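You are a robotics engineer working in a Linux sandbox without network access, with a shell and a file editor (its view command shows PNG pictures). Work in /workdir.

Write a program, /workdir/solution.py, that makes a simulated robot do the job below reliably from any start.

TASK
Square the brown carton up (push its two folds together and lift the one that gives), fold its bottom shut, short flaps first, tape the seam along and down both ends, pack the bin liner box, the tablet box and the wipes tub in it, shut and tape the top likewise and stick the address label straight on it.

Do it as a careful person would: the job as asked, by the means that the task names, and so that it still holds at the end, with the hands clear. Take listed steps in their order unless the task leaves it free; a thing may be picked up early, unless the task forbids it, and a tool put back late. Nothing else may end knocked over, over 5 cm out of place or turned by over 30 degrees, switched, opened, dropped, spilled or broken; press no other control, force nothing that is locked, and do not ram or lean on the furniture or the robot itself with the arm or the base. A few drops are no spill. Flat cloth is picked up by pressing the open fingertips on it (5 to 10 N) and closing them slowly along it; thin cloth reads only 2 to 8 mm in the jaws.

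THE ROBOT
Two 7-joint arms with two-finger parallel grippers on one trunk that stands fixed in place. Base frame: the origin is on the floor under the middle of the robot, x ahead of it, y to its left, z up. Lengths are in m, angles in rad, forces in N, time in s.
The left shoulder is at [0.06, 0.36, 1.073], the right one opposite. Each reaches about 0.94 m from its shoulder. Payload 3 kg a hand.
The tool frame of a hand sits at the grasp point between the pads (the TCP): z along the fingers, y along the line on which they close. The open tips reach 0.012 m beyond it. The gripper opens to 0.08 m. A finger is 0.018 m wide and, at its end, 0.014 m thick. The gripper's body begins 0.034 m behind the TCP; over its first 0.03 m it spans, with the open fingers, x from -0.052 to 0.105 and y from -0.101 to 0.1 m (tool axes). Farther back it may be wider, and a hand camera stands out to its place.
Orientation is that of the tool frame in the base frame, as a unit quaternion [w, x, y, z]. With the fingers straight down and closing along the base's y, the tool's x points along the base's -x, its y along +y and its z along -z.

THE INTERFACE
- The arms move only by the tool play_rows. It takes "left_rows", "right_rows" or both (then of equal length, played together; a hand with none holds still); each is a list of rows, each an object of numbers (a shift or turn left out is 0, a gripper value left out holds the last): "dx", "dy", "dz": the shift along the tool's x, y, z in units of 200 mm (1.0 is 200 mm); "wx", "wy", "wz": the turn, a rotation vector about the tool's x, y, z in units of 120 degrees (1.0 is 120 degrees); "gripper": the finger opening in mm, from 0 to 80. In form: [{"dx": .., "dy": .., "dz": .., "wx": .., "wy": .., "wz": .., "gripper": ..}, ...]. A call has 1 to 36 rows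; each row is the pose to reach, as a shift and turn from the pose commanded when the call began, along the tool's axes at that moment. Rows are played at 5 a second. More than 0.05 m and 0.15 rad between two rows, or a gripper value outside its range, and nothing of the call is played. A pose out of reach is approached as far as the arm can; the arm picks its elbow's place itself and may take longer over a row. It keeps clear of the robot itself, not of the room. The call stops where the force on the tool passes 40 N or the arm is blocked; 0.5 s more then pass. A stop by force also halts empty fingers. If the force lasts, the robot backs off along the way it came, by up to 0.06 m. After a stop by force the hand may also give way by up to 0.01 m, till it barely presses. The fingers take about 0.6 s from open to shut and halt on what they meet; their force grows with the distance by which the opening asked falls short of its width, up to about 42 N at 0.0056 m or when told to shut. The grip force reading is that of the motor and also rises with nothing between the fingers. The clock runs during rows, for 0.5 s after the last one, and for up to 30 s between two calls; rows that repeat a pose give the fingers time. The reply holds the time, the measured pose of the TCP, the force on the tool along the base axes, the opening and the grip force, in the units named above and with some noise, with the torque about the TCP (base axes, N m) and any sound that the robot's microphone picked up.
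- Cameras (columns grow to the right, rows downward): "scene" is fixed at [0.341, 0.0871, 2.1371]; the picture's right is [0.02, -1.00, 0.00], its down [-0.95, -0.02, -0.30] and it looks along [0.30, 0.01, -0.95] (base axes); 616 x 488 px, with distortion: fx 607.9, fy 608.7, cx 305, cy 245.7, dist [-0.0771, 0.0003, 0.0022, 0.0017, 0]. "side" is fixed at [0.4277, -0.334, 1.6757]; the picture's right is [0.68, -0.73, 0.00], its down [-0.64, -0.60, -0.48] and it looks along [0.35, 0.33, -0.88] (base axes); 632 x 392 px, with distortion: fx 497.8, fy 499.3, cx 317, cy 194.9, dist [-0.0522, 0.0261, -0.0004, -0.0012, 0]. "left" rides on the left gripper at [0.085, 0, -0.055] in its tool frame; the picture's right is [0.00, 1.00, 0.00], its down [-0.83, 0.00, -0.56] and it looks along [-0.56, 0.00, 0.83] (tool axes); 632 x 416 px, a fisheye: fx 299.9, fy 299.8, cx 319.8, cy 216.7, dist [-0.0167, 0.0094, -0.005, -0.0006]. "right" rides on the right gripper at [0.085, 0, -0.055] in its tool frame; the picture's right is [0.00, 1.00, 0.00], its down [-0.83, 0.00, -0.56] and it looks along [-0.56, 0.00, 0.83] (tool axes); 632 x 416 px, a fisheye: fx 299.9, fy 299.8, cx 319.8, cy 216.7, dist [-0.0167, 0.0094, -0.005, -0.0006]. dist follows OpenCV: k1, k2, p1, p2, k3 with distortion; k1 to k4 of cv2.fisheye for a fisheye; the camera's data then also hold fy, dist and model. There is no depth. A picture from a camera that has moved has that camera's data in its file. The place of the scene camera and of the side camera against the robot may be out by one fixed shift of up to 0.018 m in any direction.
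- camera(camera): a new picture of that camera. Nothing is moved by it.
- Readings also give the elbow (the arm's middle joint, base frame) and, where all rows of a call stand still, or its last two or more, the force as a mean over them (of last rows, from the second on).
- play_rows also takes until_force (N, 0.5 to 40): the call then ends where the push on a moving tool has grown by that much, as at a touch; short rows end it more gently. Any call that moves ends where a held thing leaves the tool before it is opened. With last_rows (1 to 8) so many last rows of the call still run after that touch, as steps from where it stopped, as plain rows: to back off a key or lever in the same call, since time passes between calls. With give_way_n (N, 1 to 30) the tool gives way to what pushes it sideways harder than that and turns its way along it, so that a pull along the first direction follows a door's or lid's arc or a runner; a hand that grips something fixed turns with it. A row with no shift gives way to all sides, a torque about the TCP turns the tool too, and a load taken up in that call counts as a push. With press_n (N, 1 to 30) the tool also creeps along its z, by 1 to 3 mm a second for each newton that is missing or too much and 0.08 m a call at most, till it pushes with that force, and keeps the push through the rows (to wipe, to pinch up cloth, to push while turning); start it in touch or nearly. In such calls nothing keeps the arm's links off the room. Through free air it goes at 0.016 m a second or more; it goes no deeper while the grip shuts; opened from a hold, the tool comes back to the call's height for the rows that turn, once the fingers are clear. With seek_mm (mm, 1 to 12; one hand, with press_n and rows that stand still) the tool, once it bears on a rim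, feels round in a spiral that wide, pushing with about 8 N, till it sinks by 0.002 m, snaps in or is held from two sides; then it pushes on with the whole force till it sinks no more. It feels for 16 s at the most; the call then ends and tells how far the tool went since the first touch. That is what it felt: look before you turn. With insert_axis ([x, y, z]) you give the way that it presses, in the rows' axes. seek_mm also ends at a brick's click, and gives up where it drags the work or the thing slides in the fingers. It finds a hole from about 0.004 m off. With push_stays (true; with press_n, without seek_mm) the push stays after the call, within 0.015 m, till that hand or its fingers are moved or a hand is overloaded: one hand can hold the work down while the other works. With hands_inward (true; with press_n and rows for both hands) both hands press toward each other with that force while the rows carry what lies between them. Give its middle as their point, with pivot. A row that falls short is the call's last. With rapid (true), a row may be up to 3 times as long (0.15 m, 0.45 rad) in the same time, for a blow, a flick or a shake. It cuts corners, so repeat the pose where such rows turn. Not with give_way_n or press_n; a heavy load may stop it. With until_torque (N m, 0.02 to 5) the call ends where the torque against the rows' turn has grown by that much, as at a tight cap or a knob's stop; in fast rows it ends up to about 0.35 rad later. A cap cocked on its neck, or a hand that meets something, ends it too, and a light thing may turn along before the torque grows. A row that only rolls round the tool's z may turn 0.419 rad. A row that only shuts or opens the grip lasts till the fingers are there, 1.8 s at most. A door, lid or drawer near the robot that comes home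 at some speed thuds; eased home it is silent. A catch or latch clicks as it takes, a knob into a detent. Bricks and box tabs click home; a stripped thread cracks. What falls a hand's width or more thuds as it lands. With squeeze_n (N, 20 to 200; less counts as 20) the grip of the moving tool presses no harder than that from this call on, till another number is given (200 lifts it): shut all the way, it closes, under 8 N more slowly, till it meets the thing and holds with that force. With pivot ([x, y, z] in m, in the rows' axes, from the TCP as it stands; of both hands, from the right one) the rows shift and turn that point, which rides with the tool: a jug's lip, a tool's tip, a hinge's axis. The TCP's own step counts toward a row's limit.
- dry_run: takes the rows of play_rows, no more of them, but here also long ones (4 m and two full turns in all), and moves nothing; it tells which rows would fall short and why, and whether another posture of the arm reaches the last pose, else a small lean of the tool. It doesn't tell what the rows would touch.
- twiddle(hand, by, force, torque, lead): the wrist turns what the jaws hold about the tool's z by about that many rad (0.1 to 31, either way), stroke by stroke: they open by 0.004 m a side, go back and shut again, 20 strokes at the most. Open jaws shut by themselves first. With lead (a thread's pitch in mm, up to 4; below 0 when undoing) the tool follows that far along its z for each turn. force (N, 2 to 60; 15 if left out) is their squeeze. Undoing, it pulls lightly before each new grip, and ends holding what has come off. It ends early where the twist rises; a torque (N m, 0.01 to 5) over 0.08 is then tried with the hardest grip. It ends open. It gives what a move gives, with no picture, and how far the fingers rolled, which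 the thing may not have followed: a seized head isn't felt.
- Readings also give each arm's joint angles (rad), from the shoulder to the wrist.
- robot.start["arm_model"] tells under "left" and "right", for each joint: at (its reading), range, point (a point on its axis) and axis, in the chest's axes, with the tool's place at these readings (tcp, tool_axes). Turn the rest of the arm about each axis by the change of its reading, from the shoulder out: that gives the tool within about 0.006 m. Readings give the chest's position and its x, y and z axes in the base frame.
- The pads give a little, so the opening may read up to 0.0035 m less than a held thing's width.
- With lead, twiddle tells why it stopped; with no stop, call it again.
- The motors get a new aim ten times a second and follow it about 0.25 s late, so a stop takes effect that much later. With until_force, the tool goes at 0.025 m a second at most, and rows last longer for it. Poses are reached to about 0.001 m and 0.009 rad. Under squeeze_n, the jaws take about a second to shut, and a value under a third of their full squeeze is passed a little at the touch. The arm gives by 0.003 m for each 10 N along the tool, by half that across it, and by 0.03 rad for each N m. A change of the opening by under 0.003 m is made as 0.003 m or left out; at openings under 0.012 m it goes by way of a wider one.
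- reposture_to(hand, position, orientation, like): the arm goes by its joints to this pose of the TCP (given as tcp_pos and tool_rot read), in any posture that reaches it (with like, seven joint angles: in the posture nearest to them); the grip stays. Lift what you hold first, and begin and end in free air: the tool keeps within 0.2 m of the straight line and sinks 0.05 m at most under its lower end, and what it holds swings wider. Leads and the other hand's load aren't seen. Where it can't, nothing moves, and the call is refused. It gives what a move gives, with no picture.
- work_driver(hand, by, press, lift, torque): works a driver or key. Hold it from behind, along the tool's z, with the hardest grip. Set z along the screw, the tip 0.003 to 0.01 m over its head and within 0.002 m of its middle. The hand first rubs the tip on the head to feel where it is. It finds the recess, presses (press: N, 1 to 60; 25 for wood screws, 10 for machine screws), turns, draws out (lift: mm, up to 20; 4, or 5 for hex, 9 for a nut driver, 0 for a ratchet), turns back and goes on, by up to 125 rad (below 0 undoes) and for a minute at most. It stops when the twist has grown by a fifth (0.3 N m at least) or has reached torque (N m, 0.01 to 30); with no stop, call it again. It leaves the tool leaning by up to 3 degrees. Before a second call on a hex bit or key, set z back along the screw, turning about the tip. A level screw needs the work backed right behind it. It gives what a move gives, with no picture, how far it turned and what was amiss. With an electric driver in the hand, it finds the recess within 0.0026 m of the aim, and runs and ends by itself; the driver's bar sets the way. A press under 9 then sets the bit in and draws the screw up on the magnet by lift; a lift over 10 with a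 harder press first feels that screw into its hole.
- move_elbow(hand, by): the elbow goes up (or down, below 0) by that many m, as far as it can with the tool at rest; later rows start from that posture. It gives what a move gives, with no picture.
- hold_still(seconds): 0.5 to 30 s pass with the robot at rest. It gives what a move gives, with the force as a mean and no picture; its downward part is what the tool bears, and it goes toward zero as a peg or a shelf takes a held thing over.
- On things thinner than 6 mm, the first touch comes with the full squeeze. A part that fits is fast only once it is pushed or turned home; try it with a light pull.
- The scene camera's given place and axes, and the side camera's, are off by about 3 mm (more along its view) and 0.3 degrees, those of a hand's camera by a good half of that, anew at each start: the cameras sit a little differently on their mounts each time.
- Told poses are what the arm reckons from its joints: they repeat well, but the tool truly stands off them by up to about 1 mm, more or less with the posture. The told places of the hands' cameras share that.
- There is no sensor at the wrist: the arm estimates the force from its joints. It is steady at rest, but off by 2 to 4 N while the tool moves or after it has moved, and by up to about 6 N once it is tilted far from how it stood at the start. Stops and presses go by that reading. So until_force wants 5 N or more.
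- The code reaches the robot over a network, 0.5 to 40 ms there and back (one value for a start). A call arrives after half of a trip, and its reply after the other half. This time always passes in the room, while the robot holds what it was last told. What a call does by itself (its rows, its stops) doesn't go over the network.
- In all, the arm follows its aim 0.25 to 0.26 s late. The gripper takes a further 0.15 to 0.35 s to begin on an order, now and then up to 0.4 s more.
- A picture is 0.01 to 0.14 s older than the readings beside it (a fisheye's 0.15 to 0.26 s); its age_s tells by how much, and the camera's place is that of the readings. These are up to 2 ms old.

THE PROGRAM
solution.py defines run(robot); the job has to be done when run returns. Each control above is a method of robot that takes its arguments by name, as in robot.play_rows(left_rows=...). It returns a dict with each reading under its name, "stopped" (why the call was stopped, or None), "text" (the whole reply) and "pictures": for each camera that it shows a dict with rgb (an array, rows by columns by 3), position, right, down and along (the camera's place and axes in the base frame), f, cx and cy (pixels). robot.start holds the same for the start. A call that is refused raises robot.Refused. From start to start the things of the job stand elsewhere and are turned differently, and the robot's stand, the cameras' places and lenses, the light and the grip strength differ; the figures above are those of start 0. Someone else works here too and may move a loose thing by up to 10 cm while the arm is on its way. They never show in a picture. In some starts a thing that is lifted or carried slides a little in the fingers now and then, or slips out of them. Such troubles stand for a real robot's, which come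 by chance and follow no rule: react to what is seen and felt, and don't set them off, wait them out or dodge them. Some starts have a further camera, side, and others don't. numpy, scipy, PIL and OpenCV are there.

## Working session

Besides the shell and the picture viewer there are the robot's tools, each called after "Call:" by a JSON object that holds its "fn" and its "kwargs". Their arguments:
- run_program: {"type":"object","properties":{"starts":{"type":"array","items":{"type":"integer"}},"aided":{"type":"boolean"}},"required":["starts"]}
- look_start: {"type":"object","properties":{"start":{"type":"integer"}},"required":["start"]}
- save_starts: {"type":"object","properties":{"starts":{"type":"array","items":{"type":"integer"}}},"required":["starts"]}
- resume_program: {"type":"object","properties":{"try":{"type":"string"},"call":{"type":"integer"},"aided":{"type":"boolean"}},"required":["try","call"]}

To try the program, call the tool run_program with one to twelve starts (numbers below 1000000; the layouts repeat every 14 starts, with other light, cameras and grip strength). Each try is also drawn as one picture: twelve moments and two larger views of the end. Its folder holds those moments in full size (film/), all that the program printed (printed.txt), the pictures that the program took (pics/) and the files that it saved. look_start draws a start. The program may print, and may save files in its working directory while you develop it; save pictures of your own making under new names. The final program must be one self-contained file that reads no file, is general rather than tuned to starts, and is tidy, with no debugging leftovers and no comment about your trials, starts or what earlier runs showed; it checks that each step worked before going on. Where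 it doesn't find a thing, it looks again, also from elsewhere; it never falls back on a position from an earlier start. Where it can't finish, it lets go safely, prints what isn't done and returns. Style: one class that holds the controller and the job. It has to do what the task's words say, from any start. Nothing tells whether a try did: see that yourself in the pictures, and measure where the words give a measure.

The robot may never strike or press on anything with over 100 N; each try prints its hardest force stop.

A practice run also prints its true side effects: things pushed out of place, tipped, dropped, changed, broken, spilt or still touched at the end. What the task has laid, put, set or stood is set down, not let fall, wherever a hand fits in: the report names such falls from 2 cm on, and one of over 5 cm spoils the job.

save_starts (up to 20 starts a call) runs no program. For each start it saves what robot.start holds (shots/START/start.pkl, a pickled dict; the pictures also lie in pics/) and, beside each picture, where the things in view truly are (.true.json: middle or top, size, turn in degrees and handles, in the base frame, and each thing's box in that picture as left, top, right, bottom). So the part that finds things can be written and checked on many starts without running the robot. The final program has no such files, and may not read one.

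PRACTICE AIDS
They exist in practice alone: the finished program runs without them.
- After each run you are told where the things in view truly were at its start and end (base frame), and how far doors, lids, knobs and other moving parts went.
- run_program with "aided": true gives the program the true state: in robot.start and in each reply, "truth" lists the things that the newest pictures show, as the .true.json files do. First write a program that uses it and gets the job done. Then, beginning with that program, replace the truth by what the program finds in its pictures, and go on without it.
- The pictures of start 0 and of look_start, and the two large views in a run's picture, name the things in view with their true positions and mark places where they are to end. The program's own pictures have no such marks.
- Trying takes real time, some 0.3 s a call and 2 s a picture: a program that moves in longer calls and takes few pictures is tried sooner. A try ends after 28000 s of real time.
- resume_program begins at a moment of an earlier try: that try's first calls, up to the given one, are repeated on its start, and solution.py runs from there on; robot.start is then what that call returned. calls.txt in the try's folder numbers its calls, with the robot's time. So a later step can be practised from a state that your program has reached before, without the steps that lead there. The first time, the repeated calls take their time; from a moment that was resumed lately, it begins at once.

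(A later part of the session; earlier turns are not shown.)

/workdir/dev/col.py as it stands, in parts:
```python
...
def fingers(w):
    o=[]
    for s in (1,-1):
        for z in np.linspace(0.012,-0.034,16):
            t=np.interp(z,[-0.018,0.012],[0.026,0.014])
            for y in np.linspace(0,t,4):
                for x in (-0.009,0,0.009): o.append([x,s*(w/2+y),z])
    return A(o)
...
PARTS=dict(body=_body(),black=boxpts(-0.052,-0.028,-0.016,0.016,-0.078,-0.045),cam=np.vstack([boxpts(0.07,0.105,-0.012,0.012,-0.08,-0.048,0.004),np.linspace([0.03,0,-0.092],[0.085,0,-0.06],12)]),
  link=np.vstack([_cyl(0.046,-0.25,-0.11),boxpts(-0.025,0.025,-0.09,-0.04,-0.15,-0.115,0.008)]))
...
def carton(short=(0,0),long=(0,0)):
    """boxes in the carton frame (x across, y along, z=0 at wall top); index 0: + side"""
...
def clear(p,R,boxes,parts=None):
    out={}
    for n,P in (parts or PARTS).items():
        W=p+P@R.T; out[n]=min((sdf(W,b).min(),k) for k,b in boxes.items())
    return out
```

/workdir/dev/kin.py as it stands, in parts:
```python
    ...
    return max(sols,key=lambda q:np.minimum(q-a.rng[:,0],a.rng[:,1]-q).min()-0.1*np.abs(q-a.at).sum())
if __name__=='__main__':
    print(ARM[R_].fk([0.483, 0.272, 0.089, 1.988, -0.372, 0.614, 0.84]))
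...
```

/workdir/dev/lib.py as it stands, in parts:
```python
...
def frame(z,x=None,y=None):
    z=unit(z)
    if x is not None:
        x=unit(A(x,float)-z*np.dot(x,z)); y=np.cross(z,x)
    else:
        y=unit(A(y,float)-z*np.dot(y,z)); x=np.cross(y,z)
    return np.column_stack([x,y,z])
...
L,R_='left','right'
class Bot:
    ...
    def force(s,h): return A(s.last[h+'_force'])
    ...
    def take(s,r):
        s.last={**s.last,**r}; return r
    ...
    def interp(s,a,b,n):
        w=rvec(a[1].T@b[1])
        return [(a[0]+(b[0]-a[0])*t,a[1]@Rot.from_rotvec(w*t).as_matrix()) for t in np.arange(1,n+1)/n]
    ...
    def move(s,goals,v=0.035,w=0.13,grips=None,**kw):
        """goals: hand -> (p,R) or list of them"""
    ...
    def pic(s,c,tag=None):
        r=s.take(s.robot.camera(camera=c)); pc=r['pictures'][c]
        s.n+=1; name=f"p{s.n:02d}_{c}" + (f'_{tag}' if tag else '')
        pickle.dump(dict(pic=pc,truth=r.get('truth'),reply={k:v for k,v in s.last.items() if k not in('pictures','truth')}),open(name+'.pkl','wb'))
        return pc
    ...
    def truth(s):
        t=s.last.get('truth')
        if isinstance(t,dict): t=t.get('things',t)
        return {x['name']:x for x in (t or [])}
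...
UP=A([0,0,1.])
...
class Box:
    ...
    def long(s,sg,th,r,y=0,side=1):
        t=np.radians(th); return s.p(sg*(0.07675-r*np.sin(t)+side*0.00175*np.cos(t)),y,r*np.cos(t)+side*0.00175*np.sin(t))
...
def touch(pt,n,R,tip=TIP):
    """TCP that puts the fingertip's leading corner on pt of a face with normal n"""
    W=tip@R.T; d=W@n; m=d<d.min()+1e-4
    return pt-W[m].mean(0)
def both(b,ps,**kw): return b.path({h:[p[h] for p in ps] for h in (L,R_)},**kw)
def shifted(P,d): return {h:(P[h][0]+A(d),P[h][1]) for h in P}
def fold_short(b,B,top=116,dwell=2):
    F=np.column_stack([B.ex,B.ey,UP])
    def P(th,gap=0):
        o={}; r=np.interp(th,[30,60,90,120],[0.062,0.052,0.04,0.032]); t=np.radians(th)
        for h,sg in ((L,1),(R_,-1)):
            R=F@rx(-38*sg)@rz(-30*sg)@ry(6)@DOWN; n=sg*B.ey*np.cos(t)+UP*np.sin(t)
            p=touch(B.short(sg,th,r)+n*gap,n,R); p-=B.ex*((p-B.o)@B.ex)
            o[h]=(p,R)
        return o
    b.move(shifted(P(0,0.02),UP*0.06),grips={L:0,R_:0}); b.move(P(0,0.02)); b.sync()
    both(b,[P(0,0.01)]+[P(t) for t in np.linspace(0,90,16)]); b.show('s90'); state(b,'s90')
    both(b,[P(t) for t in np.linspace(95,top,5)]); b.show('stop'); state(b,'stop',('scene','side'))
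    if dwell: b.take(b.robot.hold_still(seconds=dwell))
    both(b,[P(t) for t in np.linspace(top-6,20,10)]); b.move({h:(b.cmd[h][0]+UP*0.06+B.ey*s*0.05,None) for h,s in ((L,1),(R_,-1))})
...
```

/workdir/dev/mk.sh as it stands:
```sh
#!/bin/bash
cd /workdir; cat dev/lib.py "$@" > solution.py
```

```bash
cd /workdir; cat runs/024_start0/calls.txt | sed -n 50,60p | tr '\n' ';'; python3 - <<'E'
s=open('dev/lib.py').read()
s=s.replace("def fold_short(b,B,top=116,dwell=2):","def fold_short(b,B,top=116,dwell=2,only=False):")
s=s.replace("    b.move(shifted(P(0,0.02),UP*0.06),grips={L:0,R_:0})","    if only: return P\n    b.move(shifted(P(0,0.02),UP*0.06),grips={L:0,R_:0})")
open('dev/lib.py','w').write(s)
E
cat > dev/e1.py <<'E'
def fl(b,tag):
    b.pic('scene'); T=b.truth()
    if 'brown carton right bottom flap' not in T: b.pic('side'); T.update(b.truth())
    print(tag,[t['now'] for n,t in T.items() if 'left bottom' in n or 'right bottom' in n],b.force(L).round(1),b.force(R_).round(1))
def run(robot):
    b=Bot(robot); B=Box([0.660,-0.068],-1,0.9265)
    P=fold_short(b,B,only=True); b.cmd=P(90); a=90
    def to(t):
        nonlocal a
        both(b,[P(x) for x in np.linspace(a,t,int(abs(t-a)/8)+2)[1:]]); a=t
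    for top,dw in ((90,0),(90,10),(90,30),(116,0),(116,30),(130,0),(130,30),(142,5)):
        to(top)
        if dw: b.take(robot.hold_still(seconds=dw))
        fl(b,f'at {top} {dw}'); to(25); fl(b,'   rest')
    b.take(robot.hold_still(seconds=30)); fl(b,'   later')
E
dev/mk.sh dev/e1.py
```

```text
50 113.2 s reposture_to;51 116.1 s play_rows;52 117.0 s play_rows;53 120.9 s play_rows;54 121.0 s camera;55 122.5 s play_rows;56 122.5 s camera;57 122.5 s camera;58 125.1 s hold_still;59 127.6 s play_rows;60 128.7 s play_rows;
```

Call:
{"fn": "resume_program", "kwargs": {"try": "024_start0", "call": 53, "aided": true}}

```text
start 0: the program ran to its end; ended at 304 s after 39 calls; force stops 0; side effects: none; picture: runs/025_start0/film.png
truly, at the start (base frame, m): brown carton middle [0.74, 0.025, 0.752], turned -90.0 degrees; bin liner box middle [0.708, 0.396, 0.772], turned 97.0 degrees; brown carton inside top [0.695, 0.025, 0.828], turned -90.0 degrees; tablet box middle [0.768, 0.261, 0.775], turned -127.0 degrees; wipes tub middle [0.607, 0.333, 0.785], turned 42.0 degrees; address label middle [0.875, 0.31, 0.825], turned -90.0 degrees; brown carton back bottom flap middle [0.651, -0.125, 0.761], turned to 0.0 degrees (shut 90.0, open 0.0); brown carton front bottom flap middle [0.651, 0.025, 0.752], turned to 0.0 degrees (shut 90.0, open 0.0); brown carton left bottom flap middle [0.655, 0.06, 0.758], turned to 0.0 degrees (shut 90.0, open 0.0)
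truly, at the end (base frame, m): brown carton middle [0.587, -0.064, 0.876], turned -91.0 degrees; bin liner box middle [0.708, 0.396, 0.772], turned 97.0 degrees; brown carton inside top [0.664, -0.065, 0.921], turned -91.0 degrees; tablet box middle [0.768, 0.261, 0.775], turned -127.0 degrees; wipes tub middle [0.607, 0.333, 0.785], turned 42.0 degrees; address label middle [0.875, 0.31, 0.825], turned -90.0 degrees; brown carton right bottom flap middle [0.664, -0.143, 0.931], turned to 77.8 degrees (shut 90.0, open 0.0); brown carton left bottom flap middle [0.664, 0.006, 0.932], turned to 77.5 degrees (shut 90.0, open 0.0); brown carton right wall middle [0.662, -0.18, 0.876], turned to 87.6 degrees (shut 90.0, open 0.0); brown carton left wall middle [0.666, 0.043, 0.876], turned to 87.6 degrees (shut 90.0, open 0.0); brown carton front bottom flap middle [0.587, -0.064, 0.965], turned to 0.1 degrees (shut 90.0, open 0.0); brown carton back bottom flap middle [0.741, -0.073, 0.965], turned to 0.0 degrees (shut 90.0, open 0.0); brown carton back wall middle [0.741, -0.073, 0.876], turned to 92.4 degrees (shut 90.0, open 0.0); brown carton right top flap middle [0.662, -0.18, 0.792], turned to 1.0 degrees (shut 90.0, open 0.0); brown carton left top flap middle [0.666, 0.043, 0.792], turned to -0.0 degrees (shut 90.0, open 0.0); brown carton front top flap middle [0.588, -0.064, 0.788], turned to 0.5 degrees (shut 90.0, open 0.0)
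truly, parts that move: brown carton back bottom flap turns from 90 (shut) to 0 (open) degrees: 0 at the start, 0 to 0 on the way, 0 at the end; brown carton front bottom flap turns from 90 (shut) to 0 (open) degrees: 0 at the start, 0 to 0.1 on the way, 0.1 at the end; brown carton left bottom flap turns from 90 (shut) to 0 (open) degrees: 0 at the start, 0 to 128.6 on the way, 77.5 at the end; brown carton right bottom flap turns from 90 (shut) to 0 (open) degrees: -0 at the start, -0 to 129 on the way, 77.8 at the end; brown carton right wall turns from 90 (shut) to 0 (open) degrees: 89.2 at the start, 87.4 to 89.2 on the way, 87.6 at the end; brown carton left wall turns from 90 (shut) to 0 (open) degrees: 89.2 at the start, 87.4 to 89.2 on the way, 87.6 at the end; brown carton back wall turns from 90 (shut) to 0 (open) degrees: 90.8 at the start, 90.8 to 92.6 on the way, 92.4 at the end; brown carton right top flap turns from 90 (shut) to 0 (open) degrees: 1.2 at the start, 1 to 1.2 on the way, 1 at the end
at 90 0 [86.2, 87.6] [-0.6 -3.3  6.3] [-0.5  3.2  4.4]
   rest [44.1, 45.0] [-0.1 -0.4 -0.6] [-1.3 -0.1 -0.8]
at 90 10 [87.2, 88.0] [-0.1 -3.2  5.2] [-0.3  2.4  2.8]
   rest [51.1, 51.6] [-1.2  0.1 -0.9] [-1.5 -0.3 -0.6]
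at 90 30 [87.9, 88.4] [-1.  -1.9  6.1] [-0.8  2.4  3.2]
   rest [51.7, 52.1] [-1.  -0.9  0.1] [-0.9 -0.1 -1. ]
at 116 0 [112.0, 111.2] [-0.7 -5.9  3.4] [-0.7  5.5  1.4]
   rest [57.6, 57.3] [ 0.2 -1.2 -0.6] [-0.6 -0.3 -0.5]
at 116 30 [112.2, 113.3] [-0.1 -4.7  4. ] [-1.1  3.6  2.3]
   rest [67.2, 67.9] [ 0.1 -1.2 -0.6] [-1.1 -0.9 -0.3]
at 130 0 [125.7, 126.4] [ 0.2 -5.8  3.7] [-1.2  4.4  2. ]
   rest [70.6, 70.2] [-1.4 -0.5  0.8] [-0.7 -0.6 -1.2]
at 130 30 [127.0, 127.3] [-2.  -5.9  4.4] [-0.1  3.1  1. ]
   rest [76.7, 76.6] [-0.6 -0.2  0.3] [-1.6 -1.3 -0.9]
at 142 5 [128.6, 129.0] [  0.7 -14.7  10.1] [-2.  11.   8.9]
   rest [77.8, 77.5] [ 0.1 -0.3  0.3] [-2.   0.7 -0.3]
   later [77.8, 77.5] [ 0.1 -0.3  0.3] [-2.   0.5 -0.4]
```

```bash
cd /workdir
cat >> dev/lib.py <<'E'
def lean(B,sg,deg,cam):
    """hand leaning out to side sg; cam=+1 camera outward, -1 inward; jaws along the seam"""
    t=np.radians(deg); return frame(-UP*np.cos(t)-sg*B.ex*np.sin(t),x=cam*sg*B.ex)
def p_splay(B,th,gap=0):
    o={}; t=np.radians(th)
    for h,sg,cam in ((L,1,1),(R_,-1,1)):
        R=lean(B,sg,8,cam); n=-(sg*B.ex*np.cos(t)+UP*np.sin(t))
        o[h]=(touch(B.long(sg,th,np.interp(th,[-60,-10],[0.05,0.052]),0.0,-1)+n*gap,n,R),R)
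    return o
def p_crease(B,sg,th,dz=0):
    R=lean(B,-1,12,-1); t=np.radians(th)
    tip=B.p(-0.012,sg*(0.11175-0.076*np.sin(t)),-0.004+0.076*np.cos(t)+0.00175*np.sin(t))
    tip=tip+B.ey*sg*np.interp(th,[30,80],[0,0.009])
    if th>90: tip=tip+UP*0.023*np.tan(t-np.pi/2)
    return tip+UP*(dz-np.interp(th,[0,25,45],[0.003,0.003,0.001]))-R@[-0.009,0,0.012],R
def p_hold(B,z):
    R=lean(B,-1,30,-1); return B.p(-0.004,0,z)-R@[-0.009,0,0.012],R
def p_push(B,sg,th,gap=0,y=0):
    t=np.radians(th); n=sg*B.ex*np.cos(t)+UP*np.sin(t)
    R=lean(B,1,52,1) if sg>0 else lean(B,-1,np.interp(th,[-40,20],[60,42]),-1)
    return touch(B.long(sg,th,0.05,y)+n*gap,n,R),R
E
cat > dev/a.py <<'E'
from col import *
from scipy.spatial import cKDTree
B=Box([0,0],0,0)
def rep(tag,P,short,long,w=0):
    o=tag; C=carton(short,long); pts={}
    for h,(p,R) in P.items():
        c=clear(p,R,C); m=min(c,key=lambda k:c[k][0]); o+=f' | {h[0]} {m} {c[m][0]*1000:.0f} {c[m][1]} low {min((p+Q@R.T)[:,2].min() for Q in PARTS.values())*1000:.0f}'
        F=fingers(w); f=clear(p,R,C,dict(f=F[F[:,2]<0]))['f']; o+=f' f{f[0]*1000:.0f}{f[1]}'
        pts[h]=p+np.vstack(list(PARTS.values())+[F])@R.T
    if len(pts)==2: o+=f' hands {cKDTree(pts[L]).query(pts[R_])[0].min()*1000:.0f}'
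    print(o)
if __name__=='__main__':
    rep('splay0',p_splay(B,0,0.012),(0,0),(0,0))
    for th in (0,-20,-45,-65): rep(f'splay{th}',p_splay(B,th),(0,0),(th,th))
    for th in (0,45,90,108): rep(f'crease{th}',{R_:p_crease(B,1,th)},(th,0),(-37,-37))
    rep('hold',{R_:p_hold(B,0.033),L:p_push(B,1,-37,0.02,0.05)},(63,63),(-37,-37),0.08)
    for th in (-37,0,20,40,55,70): rep(f'push{th}',{R_:p_hold(B,-0.007),L:p_push(B,1,th,0,0.05)},(94,94),(th,-37),0.08)
    for th in (-37,0,45,90): rep(f'B{th}',{R_:p_push(B,-1,th),L:p_push(B,1,90,0,0.05)},(90,90),(90,th),0.04)
E
cd dev; python3 a.py
```

```text
splay0 | l body 20 L0 low 96 f9L0 | r body 20 L1 low 96 f9L1 hands 21
splay0 | l body 22 L0 low 96 f-2L0 | r body 22 L1 low 96 f-2L1 hands 45
splay-20 | l body 22 L0 low 93 f3L0 | r body 22 L1 low 93 f3L1 hands 81
splay-45 | l body 24 S0 low 81 f7L0 | r body 24 S0 low 81 f7L1 hands 118
splay-65 | l body 27 S0 low 67 f10L0 | r body 27 S0 low 67 f10L1 hands 138
crease0 | r body 40 S0 low 111 f9S0
crease45 | r body 42 S0 low 92 f11S0
crease90 | r black 33 L1 low 39 f11S0
crease108 | r black 23 L1 low 23 f9S0
hold | r body 35 S0 low 61 f12S0 | l body 30 L0 low -26 f23L0 hands 93
push-37 | r black 16 L1 low 21 f10S0 | l body 21 L0 low -14 f3L0 hands 66
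push0 | r black 16 L1 low 21 f10S0 | l body 31 L0 low -3 f10L0 hands 43
push20 | r black 16 L1 low 21 f10S0 | l body 40 L0 low -5 f12L0 hands 30
push40 | r black 16 L1 low 21 f10S0 | l body 46 L0 low 1 f12L0 hands 5
push55 | r body 16 L0 low 21 f10S0 | l body 40 L0 low -9 f12L0 hands 3
push70 | r black 16 L1 low 21 f5L0 | l body 33 L0 low -20 f10L0 hands 5
B-37 | r body 22 L1 low 16 f5L1 | l body 19 L0 low -37 f8L0 hands 126
B0 | r body 30 L1 low 43 f9L1 | l body 19 L0 low -37 f8L0 hands 100
B45 | r body 45 L1 low 38 f12L1 | l body 19 L0 low -37 f8L0 hands 62
B90 | r black 24 L1 low 15 f9L1 | l body 19 L0 low -37 f8L0 hands 29
```

```bash
cd /workdir; ls; ls dev; cat dev/lib.py
```

```text
dev
pics
runs
shots
solution.py
start0
a.py
col.py
e1.py
kin.py
last.sh
lib.py
m.py
m0.png
m1.png
m2.png
mk.sh
mont.py
t.py
top.py
u.py
v.png
import numpy as np, cv2, pickle, time
from scipy.spatial.transform import Rotation as Rot, Slerp
np.set_printoptions(precision=4, suppress=True, linewidth=200)
A=np.array
def unit(v):
    v=np.asarray(v,float); return v/np.linalg.norm(v)
def rx(d): return Rot.from_euler('x',d,degrees=True).as_matrix()
def ry(d): return Rot.from_euler('y',d,degrees=True).as_matrix()
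def rz(d): return Rot.from_euler('z',d,degrees=True).as_matrix()
DOWN=np.diag([-1.,1,-1])
def frame(z,x=None,y=None):
    z=unit(z)
    if x is not None:
        x=unit(A(x,float)-z*np.dot(x,z)); y=np.cross(z,x)
    else:
        y=unit(A(y,float)-z*np.dot(y,z)); x=np.cross(y,z)
    return np.column_stack([x,y,z])
def qmat(q): return Rot.from_quat([q[1],q[2],q[3],q[0]]).as_matrix()
def mquat(R):
    q=Rot.from_matrix(R).as_quat(); return [float(q[3]),float(q[0]),float(q[1]),float(q[2])]
def rvec(R): return Rot.from_matrix(R).as_rotvec()
CAMP=A([0.085,0,-0.055]); CAMA=unit([-0.5637,0,0.826])
L,R_='left','right'
class Bot:
    def __init__(s,robot):
        s.robot=robot; s.last=robot.start; s.cmd={}; s.grip={}; s.n=0; s.log=[]
        for h in (L,R_):
            s.cmd[h]=s.pose(h); s.grip[h]=None
    def sync(s,*hs):
        for h in hs or (L,R_): s.cmd[h]=s.pose(h)
    def pose(s,h):
        return A(s.last[h+'_tcp_pos'],float), qmat(s.last[h+'_tool_rot'])
    def force(s,h): return A(s.last[h+'_force'])
    def width(s,h): return s.last[h+'_gripper_width']
    def show(s,tag='',hs=(L,R_),q=False):
        o=f"{tag} t={s.last['time']:.0f}"
        for h in hs:
            p,R=s.pose(h); f=lambda v,n=1:'['+' '.join(f'{x:.{n}f}' for x in v)+']'
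            o+=f" |{h[0]} {f(p*1000,0)} e{f((p-s.cmd[h][0])*1000)} F{f(s.force(h))} w{s.width(h)*1000:.1f}"
            if q: o+=f" T{f(s.last[h+'_ft_torque'],2)} q{f(s.last[h+'_joint angles'],2)}"
        print(o)
        for l in s.last['text'].split('\n'):
            if not l.startswith(('left_','right_','time','chest','truth','left joints','right joints','stops so far','taken')): print('   >>',l[:110])
    def take(s,r):
        s.last={**s.last,**r}; return r
    def path(s,paths,grips=None,**kw):
        """paths: hand -> list of (p,R) rows (absolute)"""
        n=max(len(v) for v in paths.values()); grips=grips or {}
        for a in range(0,n,36):
            args={}
            for h,ps in paths.items():
                p0,R0=s.cmd[h]; rows=[]
                for i in range(a,min(n,a+36)):
                    p,R=ps[min(i,len(ps)-1)]
                    d=R0.T@(p-p0)/0.2; w=rvec(R0.T@R)/np.radians(120)
                    row=dict(dx=d[0],dy=d[1],dz=d[2],wx=w[0],wy=w[1],wz=w[2])
                    g=grips.get(h)
                    if g is not None: row['gripper']=g[min(i,len(g)-1)] if isinstance(g,(list,np.ndarray)) else g
                    rows.append({k:float(v) for k,v in row.items()})
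                args[h+'_rows']=rows
            r=s.take(s.robot.play_rows(**args,**kw))
            for h,ps in paths.items():
                s.cmd[h]=ps[min(a+35,n-1,len(ps)-1)]
                if r['stopped'] or 'press_n' in kw or 'give_way_n' in kw or 'short by' in r['text']: s.cmd[h]=s.pose(h)
            if r['stopped']: break
        return r
    def interp(s,a,b,n):
        w=rvec(a[1].T@b[1])
        return [(a[0]+(b[0]-a[0])*t,a[1]@Rot.from_rotvec(w*t).as_matrix()) for t in np.arange(1,n+1)/n]
    def steps(s,a,b,v,w): return max(1,int(np.ceil(max(np.linalg.norm(b[0]-a[0])/v,np.linalg.norm(rvec(a[1].T@b[1]))/w))))
    def move(s,goals,v=0.035,w=0.13,grips=None,**kw):
        """goals: hand -> (p,R) or list of them"""
        paths={}
        for h,g in goals.items():
            if isinstance(g,tuple): g=[g]
            cur=s.cmd[h]; ps=[]
            for p,R in g:
                b=(cur[0] if p is None else A(p,float),cur[1] if R is None else R)
                ps+=s.interp(cur,b,s.steps(cur,b,v,w)); cur=b
            paths[h]=ps
        return s.path(paths,grips,**kw)
    def go(s,h,p=None,R=None,g=None,**kw): return s.move({h:(p,R)},grips={h:g} if g is not None else None,**kw)
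    def by(s,h,d,**kw): return s.go(h,s.cmd[h][0]+A(d),**kw)
    def jaw(s,h,g,n=1,**kw): return s.path({h:[s.cmd[h]]*n},{h:g},**kw)
    def pic(s,c,tag=None):
        r=s.take(s.robot.camera(camera=c)); pc=r['pictures'][c]
        s.n+=1; name=f"p{s.n:02d}_{c}" + (f'_{tag}' if tag else '')
        pickle.dump(dict(pic=pc,truth=r.get('truth'),reply={k:v for k,v in s.last.items() if k not in('pictures','truth')}),open(name+'.pkl','wb'))
        return pc
    def campose(s,eye,at,up=(0,0,1)):
        """tool pose with the hand camera at eye looking at `at`; up: the picture's down direction (fingers side)"""
        al=unit(A(at,float)-A(eye,float))
        Rc=frame(al,y=up); Rt=frame(CAMA,x=(0,1,0))
        R=Rc@Rt.T
        return A(eye,float)-R@CAMP,R
    def truth(s):
        t=s.last.get('truth')
        if isinstance(t,dict): t=t.get('things',t)
        return {x['name']:x for x in (t or [])}
def project(pc,P):
    P=np.asarray(P,float); d=P-A(pc['position']); x=d@A(pc['right']); y=d@A(pc['down']); z=d@A(pc['along']); k=pc['dist']
    if pc['model']=='fisheye':
        r=np.hypot(x,y)+1e-12; t=np.arctan2(r,z); t2=t*t
        sc=t*(1+t2*(k[0]+t2*(k[1]+t2*(k[2]+t2*k[3]))))/r; u=x*sc; v=y*sc; bad=t>1.3
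    else:
        zz=np.maximum(z,1e-6); a=x/zz; c=y/zz; r2=a*a+c*c; g=1+r2*(k[0]+r2*(k[1]+r2*k[4]))
        u=a*g+2*k[2]*a*c+k[3]*(r2+2*a*a); v=c*g+k[2]*(r2+2*c*c)+2*k[3]*a*c; bad=(z<=0)|(r2>1.5)
    uv=np.stack([pc['cx']+pc['f']*u,pc['cy']+pc['fy']*v],-1); uv[bad]=-1e4
    return uv
def rays(pc,uv):
    uv=np.asarray(uv,float).reshape(-1,2); K=A([[pc['f'],0,pc['cx']],[0,pc['fy'],pc['cy']],[0,0,1.]]); k=A(pc['dist'],float)
    if pc['model']=='fisheye':
        m=(uv-[pc['cx'],pc['cy']])/[pc['f'],pc['fy']]; r=np.hypot(*m.T)+1e-12; t=r.copy()
        for _ in range(8):
            t2=t*t; t=r/(1+t2*(k[0]+t2*(k[1]+t2*(k[2]+t2*k[3]))))
        c=np.column_stack([m*(np.sin(t)/r)[:,None],np.cos(t)])
    else:
        m=cv2.undistortPoints(uv.reshape(-1,1,2),K,k).reshape(-1,2); c=np.column_stack([m,np.ones(len(m))]); c/=np.linalg.norm(c,axis=1)[:,None]
    return c@A([pc['right'],pc['down'],pc['along']])
def onplane(pc,uv,o,n=(0,0,1)):
    if np.isscalar(o): o=[0,0,o]
    d=rays(pc,uv); c=A(pc['position']); return c+d*(((A(o)-c)@A(n,float))/(d@A(n,float)))[:,None]
def rectify(pc,o,ex,ey,w,h,res):
    """picture of the plane o+ex*col*res+ey*row*res"""
    u,v=np.meshgrid(np.arange(w)*res,np.arange(h)*res)
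    uv=project(pc,A(o)+u[...,None]*A(ex)+v[...,None]*A(ey)).astype(np.float32)
    return cv2.remap(pc['rgb'],uv[...,0],uv[...,1],cv2.INTER_CUBIC)
def state(b,tag='',cams=('scene',)):
    T={}
    for c in cams:
        b.pic(c,tag); T.update(b.truth())
    o='   '
    c=T.get('brown carton')
    if c: o+=f"front {c['centre']} {c['yaw']} t{c['tilt']} "
    for k in ('left wall','back wall','left bottom','right bottom','front bottom','back bottom','left top','right top','front top','back top'):
        for n,t in T.items():
            if k in n and abs(t.get('now',0))>0.5: o+=f"{k.split()[0][0]}{k.split()[1][0].upper()}={t.get('now')} "
    print(o); return T
TZ=0.75
def drag(b,h,a,R0,c,R1,f=5):
    b.go(h,[a[0],a[1],0.85],R0,g=80); b.go(h,[a[0],a[1],TZ+0.03],v=0.02)
    b.by(h,[0,0,-0.02],until_force=6,v=0.003); b.show('touch',[h])
    z=b.cmd[h][0][2]
    b.go(h,[c[0],c[1],z],R1,v=0.015,w=0.08,press_n=f); b.show('drag',[h]); b.by(h,[0,0,0.08])
GU=0.035
ROLLER=A([-(0.229-GU),-0.034,0])   # in tool frame
def gunpose(roller,s,lean):
    """roller centre, travel direction s (horizontal), lean in degrees (handle toward travel)"""
    s=unit(s); up=A([0,0,1.]); t=np.radians(lean)
    x=up*np.cos(t)+s*np.sin(t); y=-(s*np.cos(t)-up*np.sin(t)); R=np.column_stack([x,y,np.cross(x,y)])
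    return A(roller)-R@ROLLER,R
def getgun(b,hp,yaw):
    R=rz(yaw)@DOWN; hp=A(hp)+rz(yaw)@[GU,0,0]
    b.go(R_,hp+[0,0,0.12],R,g=60); b.go(R_,hp+[0,0,0.001],v=0.02); b.jaw(R_,0); b.show('gripgun',[R_]); b.by(R_,[0,0,0.2],v=0.025)
UP=A([0,0,1.])


def square(b,o,e,back,lift,top=134,skip=False):
    """o: backstop fold (xy), e: direction to the giving fold"""
    o=A([o[0],o[1],TZ]); e=A([e[0],e[1],0.]); fw=np.cross(UP,e); fw*=np.sign(fw[0])
    def stop(d,tau,hE=None):
        tau=np.radians(tau); Rb=frame(e*np.sin(tau)-UP*np.cos(tau),x=e)
        if hE is None: hE=0.002+0.018*np.sin(tau)
        return o+e*d+UP*hE-Rb@[0.009,0,0.012],Rb
    def hook(a,d,rad=0.):
        t=np.radians(a); lam=np.radians(np.interp(a,[6,25],[18,26])); psi=np.radians(28)
        zt=fw*np.sin(lam)-UP*np.cos(lam); gg=-fw*np.cos(lam)-UP*np.sin(lam)
        xt=gg*np.cos(psi)-e*np.sin(psi); yt=e*np.cos(psi)+gg*np.sin(psi)
        r=0.15-rad
        fold=o+e*(d+0.22+r*np.cos(t)+0.0035*np.sin(t)*(a<90))+UP*(0.007+r*np.sin(t)+np.interp(a,[15,40],[0.003,0]))
        return fold-UP*0.08*np.sin(psi)*np.sin(lam)-(xt*0.009+yt*0.04+zt*0.012),frame(zt,x=xt)
    def play(ps,**kw): return b.path({back:[p[0] for p in ps],lift:[p[1] for p in ps]},**kw)
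    if skip: return hook
    pb,pl=stop(-0.008,2),hook(2,0.008)
    b.move({back:(pb[0]+UP*0.12,pb[1]),lift:(pl[0]+UP*0.12,pl[1])},grips={back:40,lift:80})
    b.move({back:(pb[0]+UP*0.02,pb[1]),lift:(pl[0]+UP*0.02,pl[1])},v=0.025); play([(b.cmd[back],b.cmd[lift])]*2); b.sync()
    b.move({back:pb,lift:pl},v=0.01); b.show('down')
    f0=b.force(lift)-b.force(back); g=0.0
    for i in range(8):
        play([(stop(-g,2),hook(2,g))]*2)
        f=(b.force(lift)-b.force(back)-f0)@e/2
        if f>28: break
        g-=np.clip((31-f)*0.0005,0.001,0.008)
    g0=g+f*0.0005; SH=0.08
    def one(a,sh=None):
        k=np.interp(a,[6,18,30],[f,9,2])*0.0005
        if sh is None: sh=np.interp(a,[28,60],[0,SH])
        return stop(sh-g0+k,np.interp(a,[2,24,72],[2,2,46])),hook(a,sh+g0-k)
    play([one(a) for a in (3,4.5,6)]); b.show('a6'); state(b)
    play([one(a) for a in np.r_[np.arange(8,20,2),np.arange(20,75,3)]]); b.show('a74'); state(b)
    play([one(a,SH) for a in np.arange(71,22,-4)]+[(stop(SH-0.006,2),hook(20,SH+0.002))]); state(b)
    b.move({back:[stop(SH-0.015,2),stop(SH-0.012,58,0.0238)]},v=0.01,w=0.12); b.sync(back); state(b)
    def two(a):
        t=np.radians(a); d=min(((h-0.0035)*np.cos(t)-0.0035)/np.sin(t)+k for h,k in ((0.0085,0.0095),(0.0238,0)))
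        return stop(SH+d+0.001,58,0.0238),hook(a,SH,np.interp(a,[20,60,86,100,120],[0,0.001,0.009,0.008,0.001]))
    b.move({back:two(20)[0]},v=0.008); b.show('seat')
    play([two(a) for a in np.arange(20,51,3)]); b.show('b50'); state(b)
    play([two(a) for a in np.arange(53,87,3)]); b.show('b86'); state(b)
    p,R=b.cmd[back]; b.move({back:[(p-e*0.02+UP*0.005,R),(p-e*0.04+UP*0.16,R),(p-e*0.22+UP*0.25-fw*0.1,DOWN)]}); b.show('Lout'); state(b)
    b.path({lift:[two(a)[1] for a in np.linspace(90,top,12)]}); b.show('top',[lift]); state(b)
    b.path({lift:[hook(a,SH,-0.002) for a in np.arange(top,95,-4)]}); b.show('back',[lift]); state(b)
    b.by(lift,e*0.04+UP*0.03); b.by(lift,e*0.1+UP*0.05-fw*0.1)
def rollpose(pt,inw,phi,beta=42):
    """pt: middle between the fingertips' contact edges; inw: unit vector into the carton; phi: lean about base y"""
    inw=unit(inw); ax=inw*np.sign(inw[1]); d=Rot.from_rotvec(ax*np.radians(phi)).apply(-UP); be=np.radians(beta)
    R=frame(inw*np.sin(be)+d*np.cos(be),x=-inw)
    return A(pt)-R@[-0.009,0,0.012],R
def roll(b,c,ey,half0,half1,grip,phi0,turn,c1,rect=None):
    """c: xy of the carton's middle; ey: seam direction (to the left); half0=(along x, up) ; grip: (dx,h)"""
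    ey=unit([ey[0],ey[1],0]); ex=np.cross(ey,UP)
    mid0=A([c[0],c[1],TZ+half0[1]]); g=ex*grip[0]+UP*(grip[1]-half0[1])
    def poses(mid,ang,gap):
        Q=Rot.from_rotvec(ey*np.radians(ang)).as_matrix()
        return {h:rollpose(mid+Q@g+s*ey*(0.1135+gap),-s*ey,phi0+ang) for h,s in ((L,1),(R_,-1))}
    def play(ps,**kw): return b.path({h:[p[h] for p in ps] for h in (L,R_)},**kw)
    P=poses(mid0,0,0.025)
    b.move({h:(A([*P[h][0][:2],TZ+0.30]),P[h][1]) for h in P},grips={L:50,R_:50})
    b.move(P,v=0.025); play([P]*2); b.show('beside',q=True); b.sync()
    b.move(poses(mid0,0,-0.005),v=0.008); b.show('squeeze')
    mid1=A([c1[0],c1[1],TZ+half1[1]]); ps=[]
    for t in np.linspace(0,1,17):
        a=np.radians(90*t); m=mid0+(mid1-mid0)*t; m[2]=TZ+0.02+half0[1]*np.cos(a)+half0[0]*np.sin(a)
        ps.append(poses(m,turn*90*t,-0.005))
    play([poses(mid0+UP*0.01,0,-0.005)]+ps); b.show('turned',q=True); state(b,'turned')
    b.move(poses(mid1+UP*0.001,turn*90,-0.005),v=0.006); b.show('set')
    P=poses(mid1,turn*90,0.025); b.move(P,v=0.008)
    b.move({h:(A([*P[h][0][:2],TZ+0.36]),P[h][1]) for h in P})
def park(b): b.move({L:([0.45,0.40,1.15],DOWN),R_:([0.45,-0.42,1.15],DOWN)})
HOME={L:[-0.18,-0.197,0.035,2.405,0.009,0.934,-0.15],R_:[0.56,-0.253,0.161,2.316,0.045,1.077,0.695]}
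def repost(b,h,p,R,like=None):
    b.take(b.robot.reposture_to(hand=h,position=[float(v) for v in p],orientation=mquat(R),like=like or [0,0.3,0,2.0,0,0.85,0])); b.sync(h)
class Box:
    def __init__(s,c,yaw,top):
        s.o=A([c[0],c[1],top]); s.ex=rz(yaw)@[1,0,0]; s.ey=rz(yaw)@[0,1,0]
    def p(s,x,y,z): return s.o+s.ex*x+s.ey*y+UP*z
    def short(s,sg,th,r,x=0):
        t=np.radians(th); return s.p(x,sg*(0.11175-r*np.sin(t)+0.00175*np.cos(t)),-0.004+r*np.cos(t)+0.00175*np.sin(t))
    def long(s,sg,th,r,y=0,side=1):
        t=np.radians(th); return s.p(sg*(0.07675-r*np.sin(t)+side*0.00175*np.cos(t)),y,r*np.cos(t)+side*0.00175*np.sin(t))
TIP=A([[x,y,0.012] for x in (-0.009,0.009) for y in (-0.014,0.014)])
def touch(pt,n,R,tip=TIP):
    """TCP that puts the fingertip's leading corner on pt of a face with normal n"""
    W=tip@R.T; d=W@n; m=d<d.min()+1e-4
    return pt-W[m].mean(0)
def both(b,ps,**kw): return b.path({h:[p[h] for p in ps] for h in (L,R_)},**kw)
def shifted(P,d): return {h:(P[h][0]+A(d),P[h][1]) for h in P}
def fold_short(b,B,top=116,dwell=2,only=False):
    F=np.column_stack([B.ex,B.ey,UP])
    def P(th,gap=0):
        o={}; r=np.interp(th,[30,60,90,120],[0.062,0.052,0.04,0.032]); t=np.radians(th)
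        for h,sg in ((L,1),(R_,-1)):
            R=F@rx(-38*sg)@rz(-30*sg)@ry(6)@DOWN; n=sg*B.ey*np.cos(t)+UP*np.sin(t)
            p=touch(B.short(sg,th,r)+n*gap,n,R); p-=B.ex*((p-B.o)@B.ex)
            o[h]=(p,R)
        return o
    if only: return P
    b.move(shifted(P(0,0.02),UP*0.06),grips={L:0,R_:0}); b.move(P(0,0.02)); b.sync()
    both(b,[P(0,0.01)]+[P(t) for t in np.linspace(0,90,16)]); b.show('s90'); state(b,'s90')
    both(b,[P(t) for t in np.linspace(95,top,5)]); b.show('stop'); state(b,'stop',('scene','side'))
    if dwell: b.take(b.robot.hold_still(seconds=dwell))
    both(b,[P(t) for t in np.linspace(top-6,20,10)]); b.move({h:(b.cmd[h][0]+UP*0.06+B.ey*s*0.05,None) for h,s in ((L,1),(R_,-1))})
def swing(b,B,c1,turn=90):
    """pinch the near long flap and turn the carton"""
    yaw=np.degrees(np.arctan2(B.ex[1],B.ex[0]))
    def P(t):
        Bt=Box(B.o[:2]+(A(c1)-B.o[:2])*t,yaw+(turn-yaw)*t,B.o[2])
        return Bt.p(-0.07675,0,0.066),frame(-UP,x=Bt.ey)
    p,R=P(0); b.move({R_:[(p+UP*0.08,R),(p,R)]},grips={R_:40}); b.jaw(R_,0); b.show('pinch',[R_])
    b.path({R_:[P(t) for t in np.linspace(0,1,18)[1:]]}); b.show('swung',[R_]); b.jaw(R_,30); b.by(R_,[0,0,0.08])
    return Box(c1,turn,B.o[2])
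def fold_long(b,B,dwell=5):
    def P(th,gap=0):
        o={}; r=np.interp(th,[30,90],[0.062,0.05]); t=np.radians(th); le=np.radians(30)
        for h,sg in ((L,1),(R_,-1)):
            R=frame(-UP*np.cos(le)-sg*B.ex*np.sin(le),x=sg*B.ex); n=sg*B.ex*np.cos(t)+UP*np.sin(t)
            o[h]=(touch(B.long(sg,th,r)+n*gap,n,R),R)
        return o
    b.move(shifted(P(0,0.02),UP*0.06),grips={L:40,R_:40}); b.move(P(0,0.02)); b.sync()
    both(b,[P(0,0.01)]+[P(t) for t in np.linspace(0,48,9)]); b.show('l48'); state(b,'l48')
    both(b,[P(t) for t in np.linspace(54,91,7)]); b.show('l90'); state(b,'l90',('scene','side'))
    if dwell: b.take(b.robot.hold_still(seconds=dwell))
    both(b,[P(t) for t in np.linspace(84,30,7)]); b.move({h:(b.cmd[h][0]+UP*0.06+B.ex*s*0.08,None) for h,s in ((L,1),(R_,-1))})
def lean(B,sg,deg,cam):
    """hand leaning out to side sg; cam=+1 camera outward, -1 inward; jaws along the seam"""
    t=np.radians(deg); return frame(-UP*np.cos(t)-sg*B.ex*np.sin(t),x=cam*sg*B.ex)
def p_splay(B,th,gap=0):
    o={}; t=np.radians(th)
    for h,sg,cam in ((L,1,1),(R_,-1,1)):
        R=lean(B,sg,8,cam); n=-(sg*B.ex*np.cos(t)+UP*np.sin(t))
        o[h]=(touch(B.long(sg,th,np.interp(th,[-60,-10],[0.05,0.052]),0.0,-1)+n*gap,n,R),R)
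    return o
def p_crease(B,sg,th,dz=0):
    R=lean(B,-1,12,-1); t=np.radians(th)
    tip=B.p(-0.012,sg*(0.11175-0.076*np.sin(t)),-0.004+0.076*np.cos(t)+0.00175*np.sin(t))
    tip=tip+B.ey*sg*np.interp(th,[30,80],[0,0.009])
    if th>90: tip=tip+UP*0.023*np.tan(t-np.pi/2)
    return tip+UP*(dz-np.interp(th,[0,25,45],[0.003,0.003,0.001]))-R@[-0.009,0,0.012],R
def p_hold(B,z):
    R=lean(B,-1,30,-1); return B.p(-0.004,0,z)-R@[-0.009,0,0.012],R
def p_push(B,sg,th,gap=0,y=0):
    t=np.radians(th); n=sg*B.ex*np.cos(t)+UP*np.sin(t)
    R=lean(B,1,52,1) if sg>0 else lean(B,-1,np.interp(th,[-40,20],[60,42]),-1)
    return touch(B.long(sg,th,0.05,y)+n*gap,n,R),R
```

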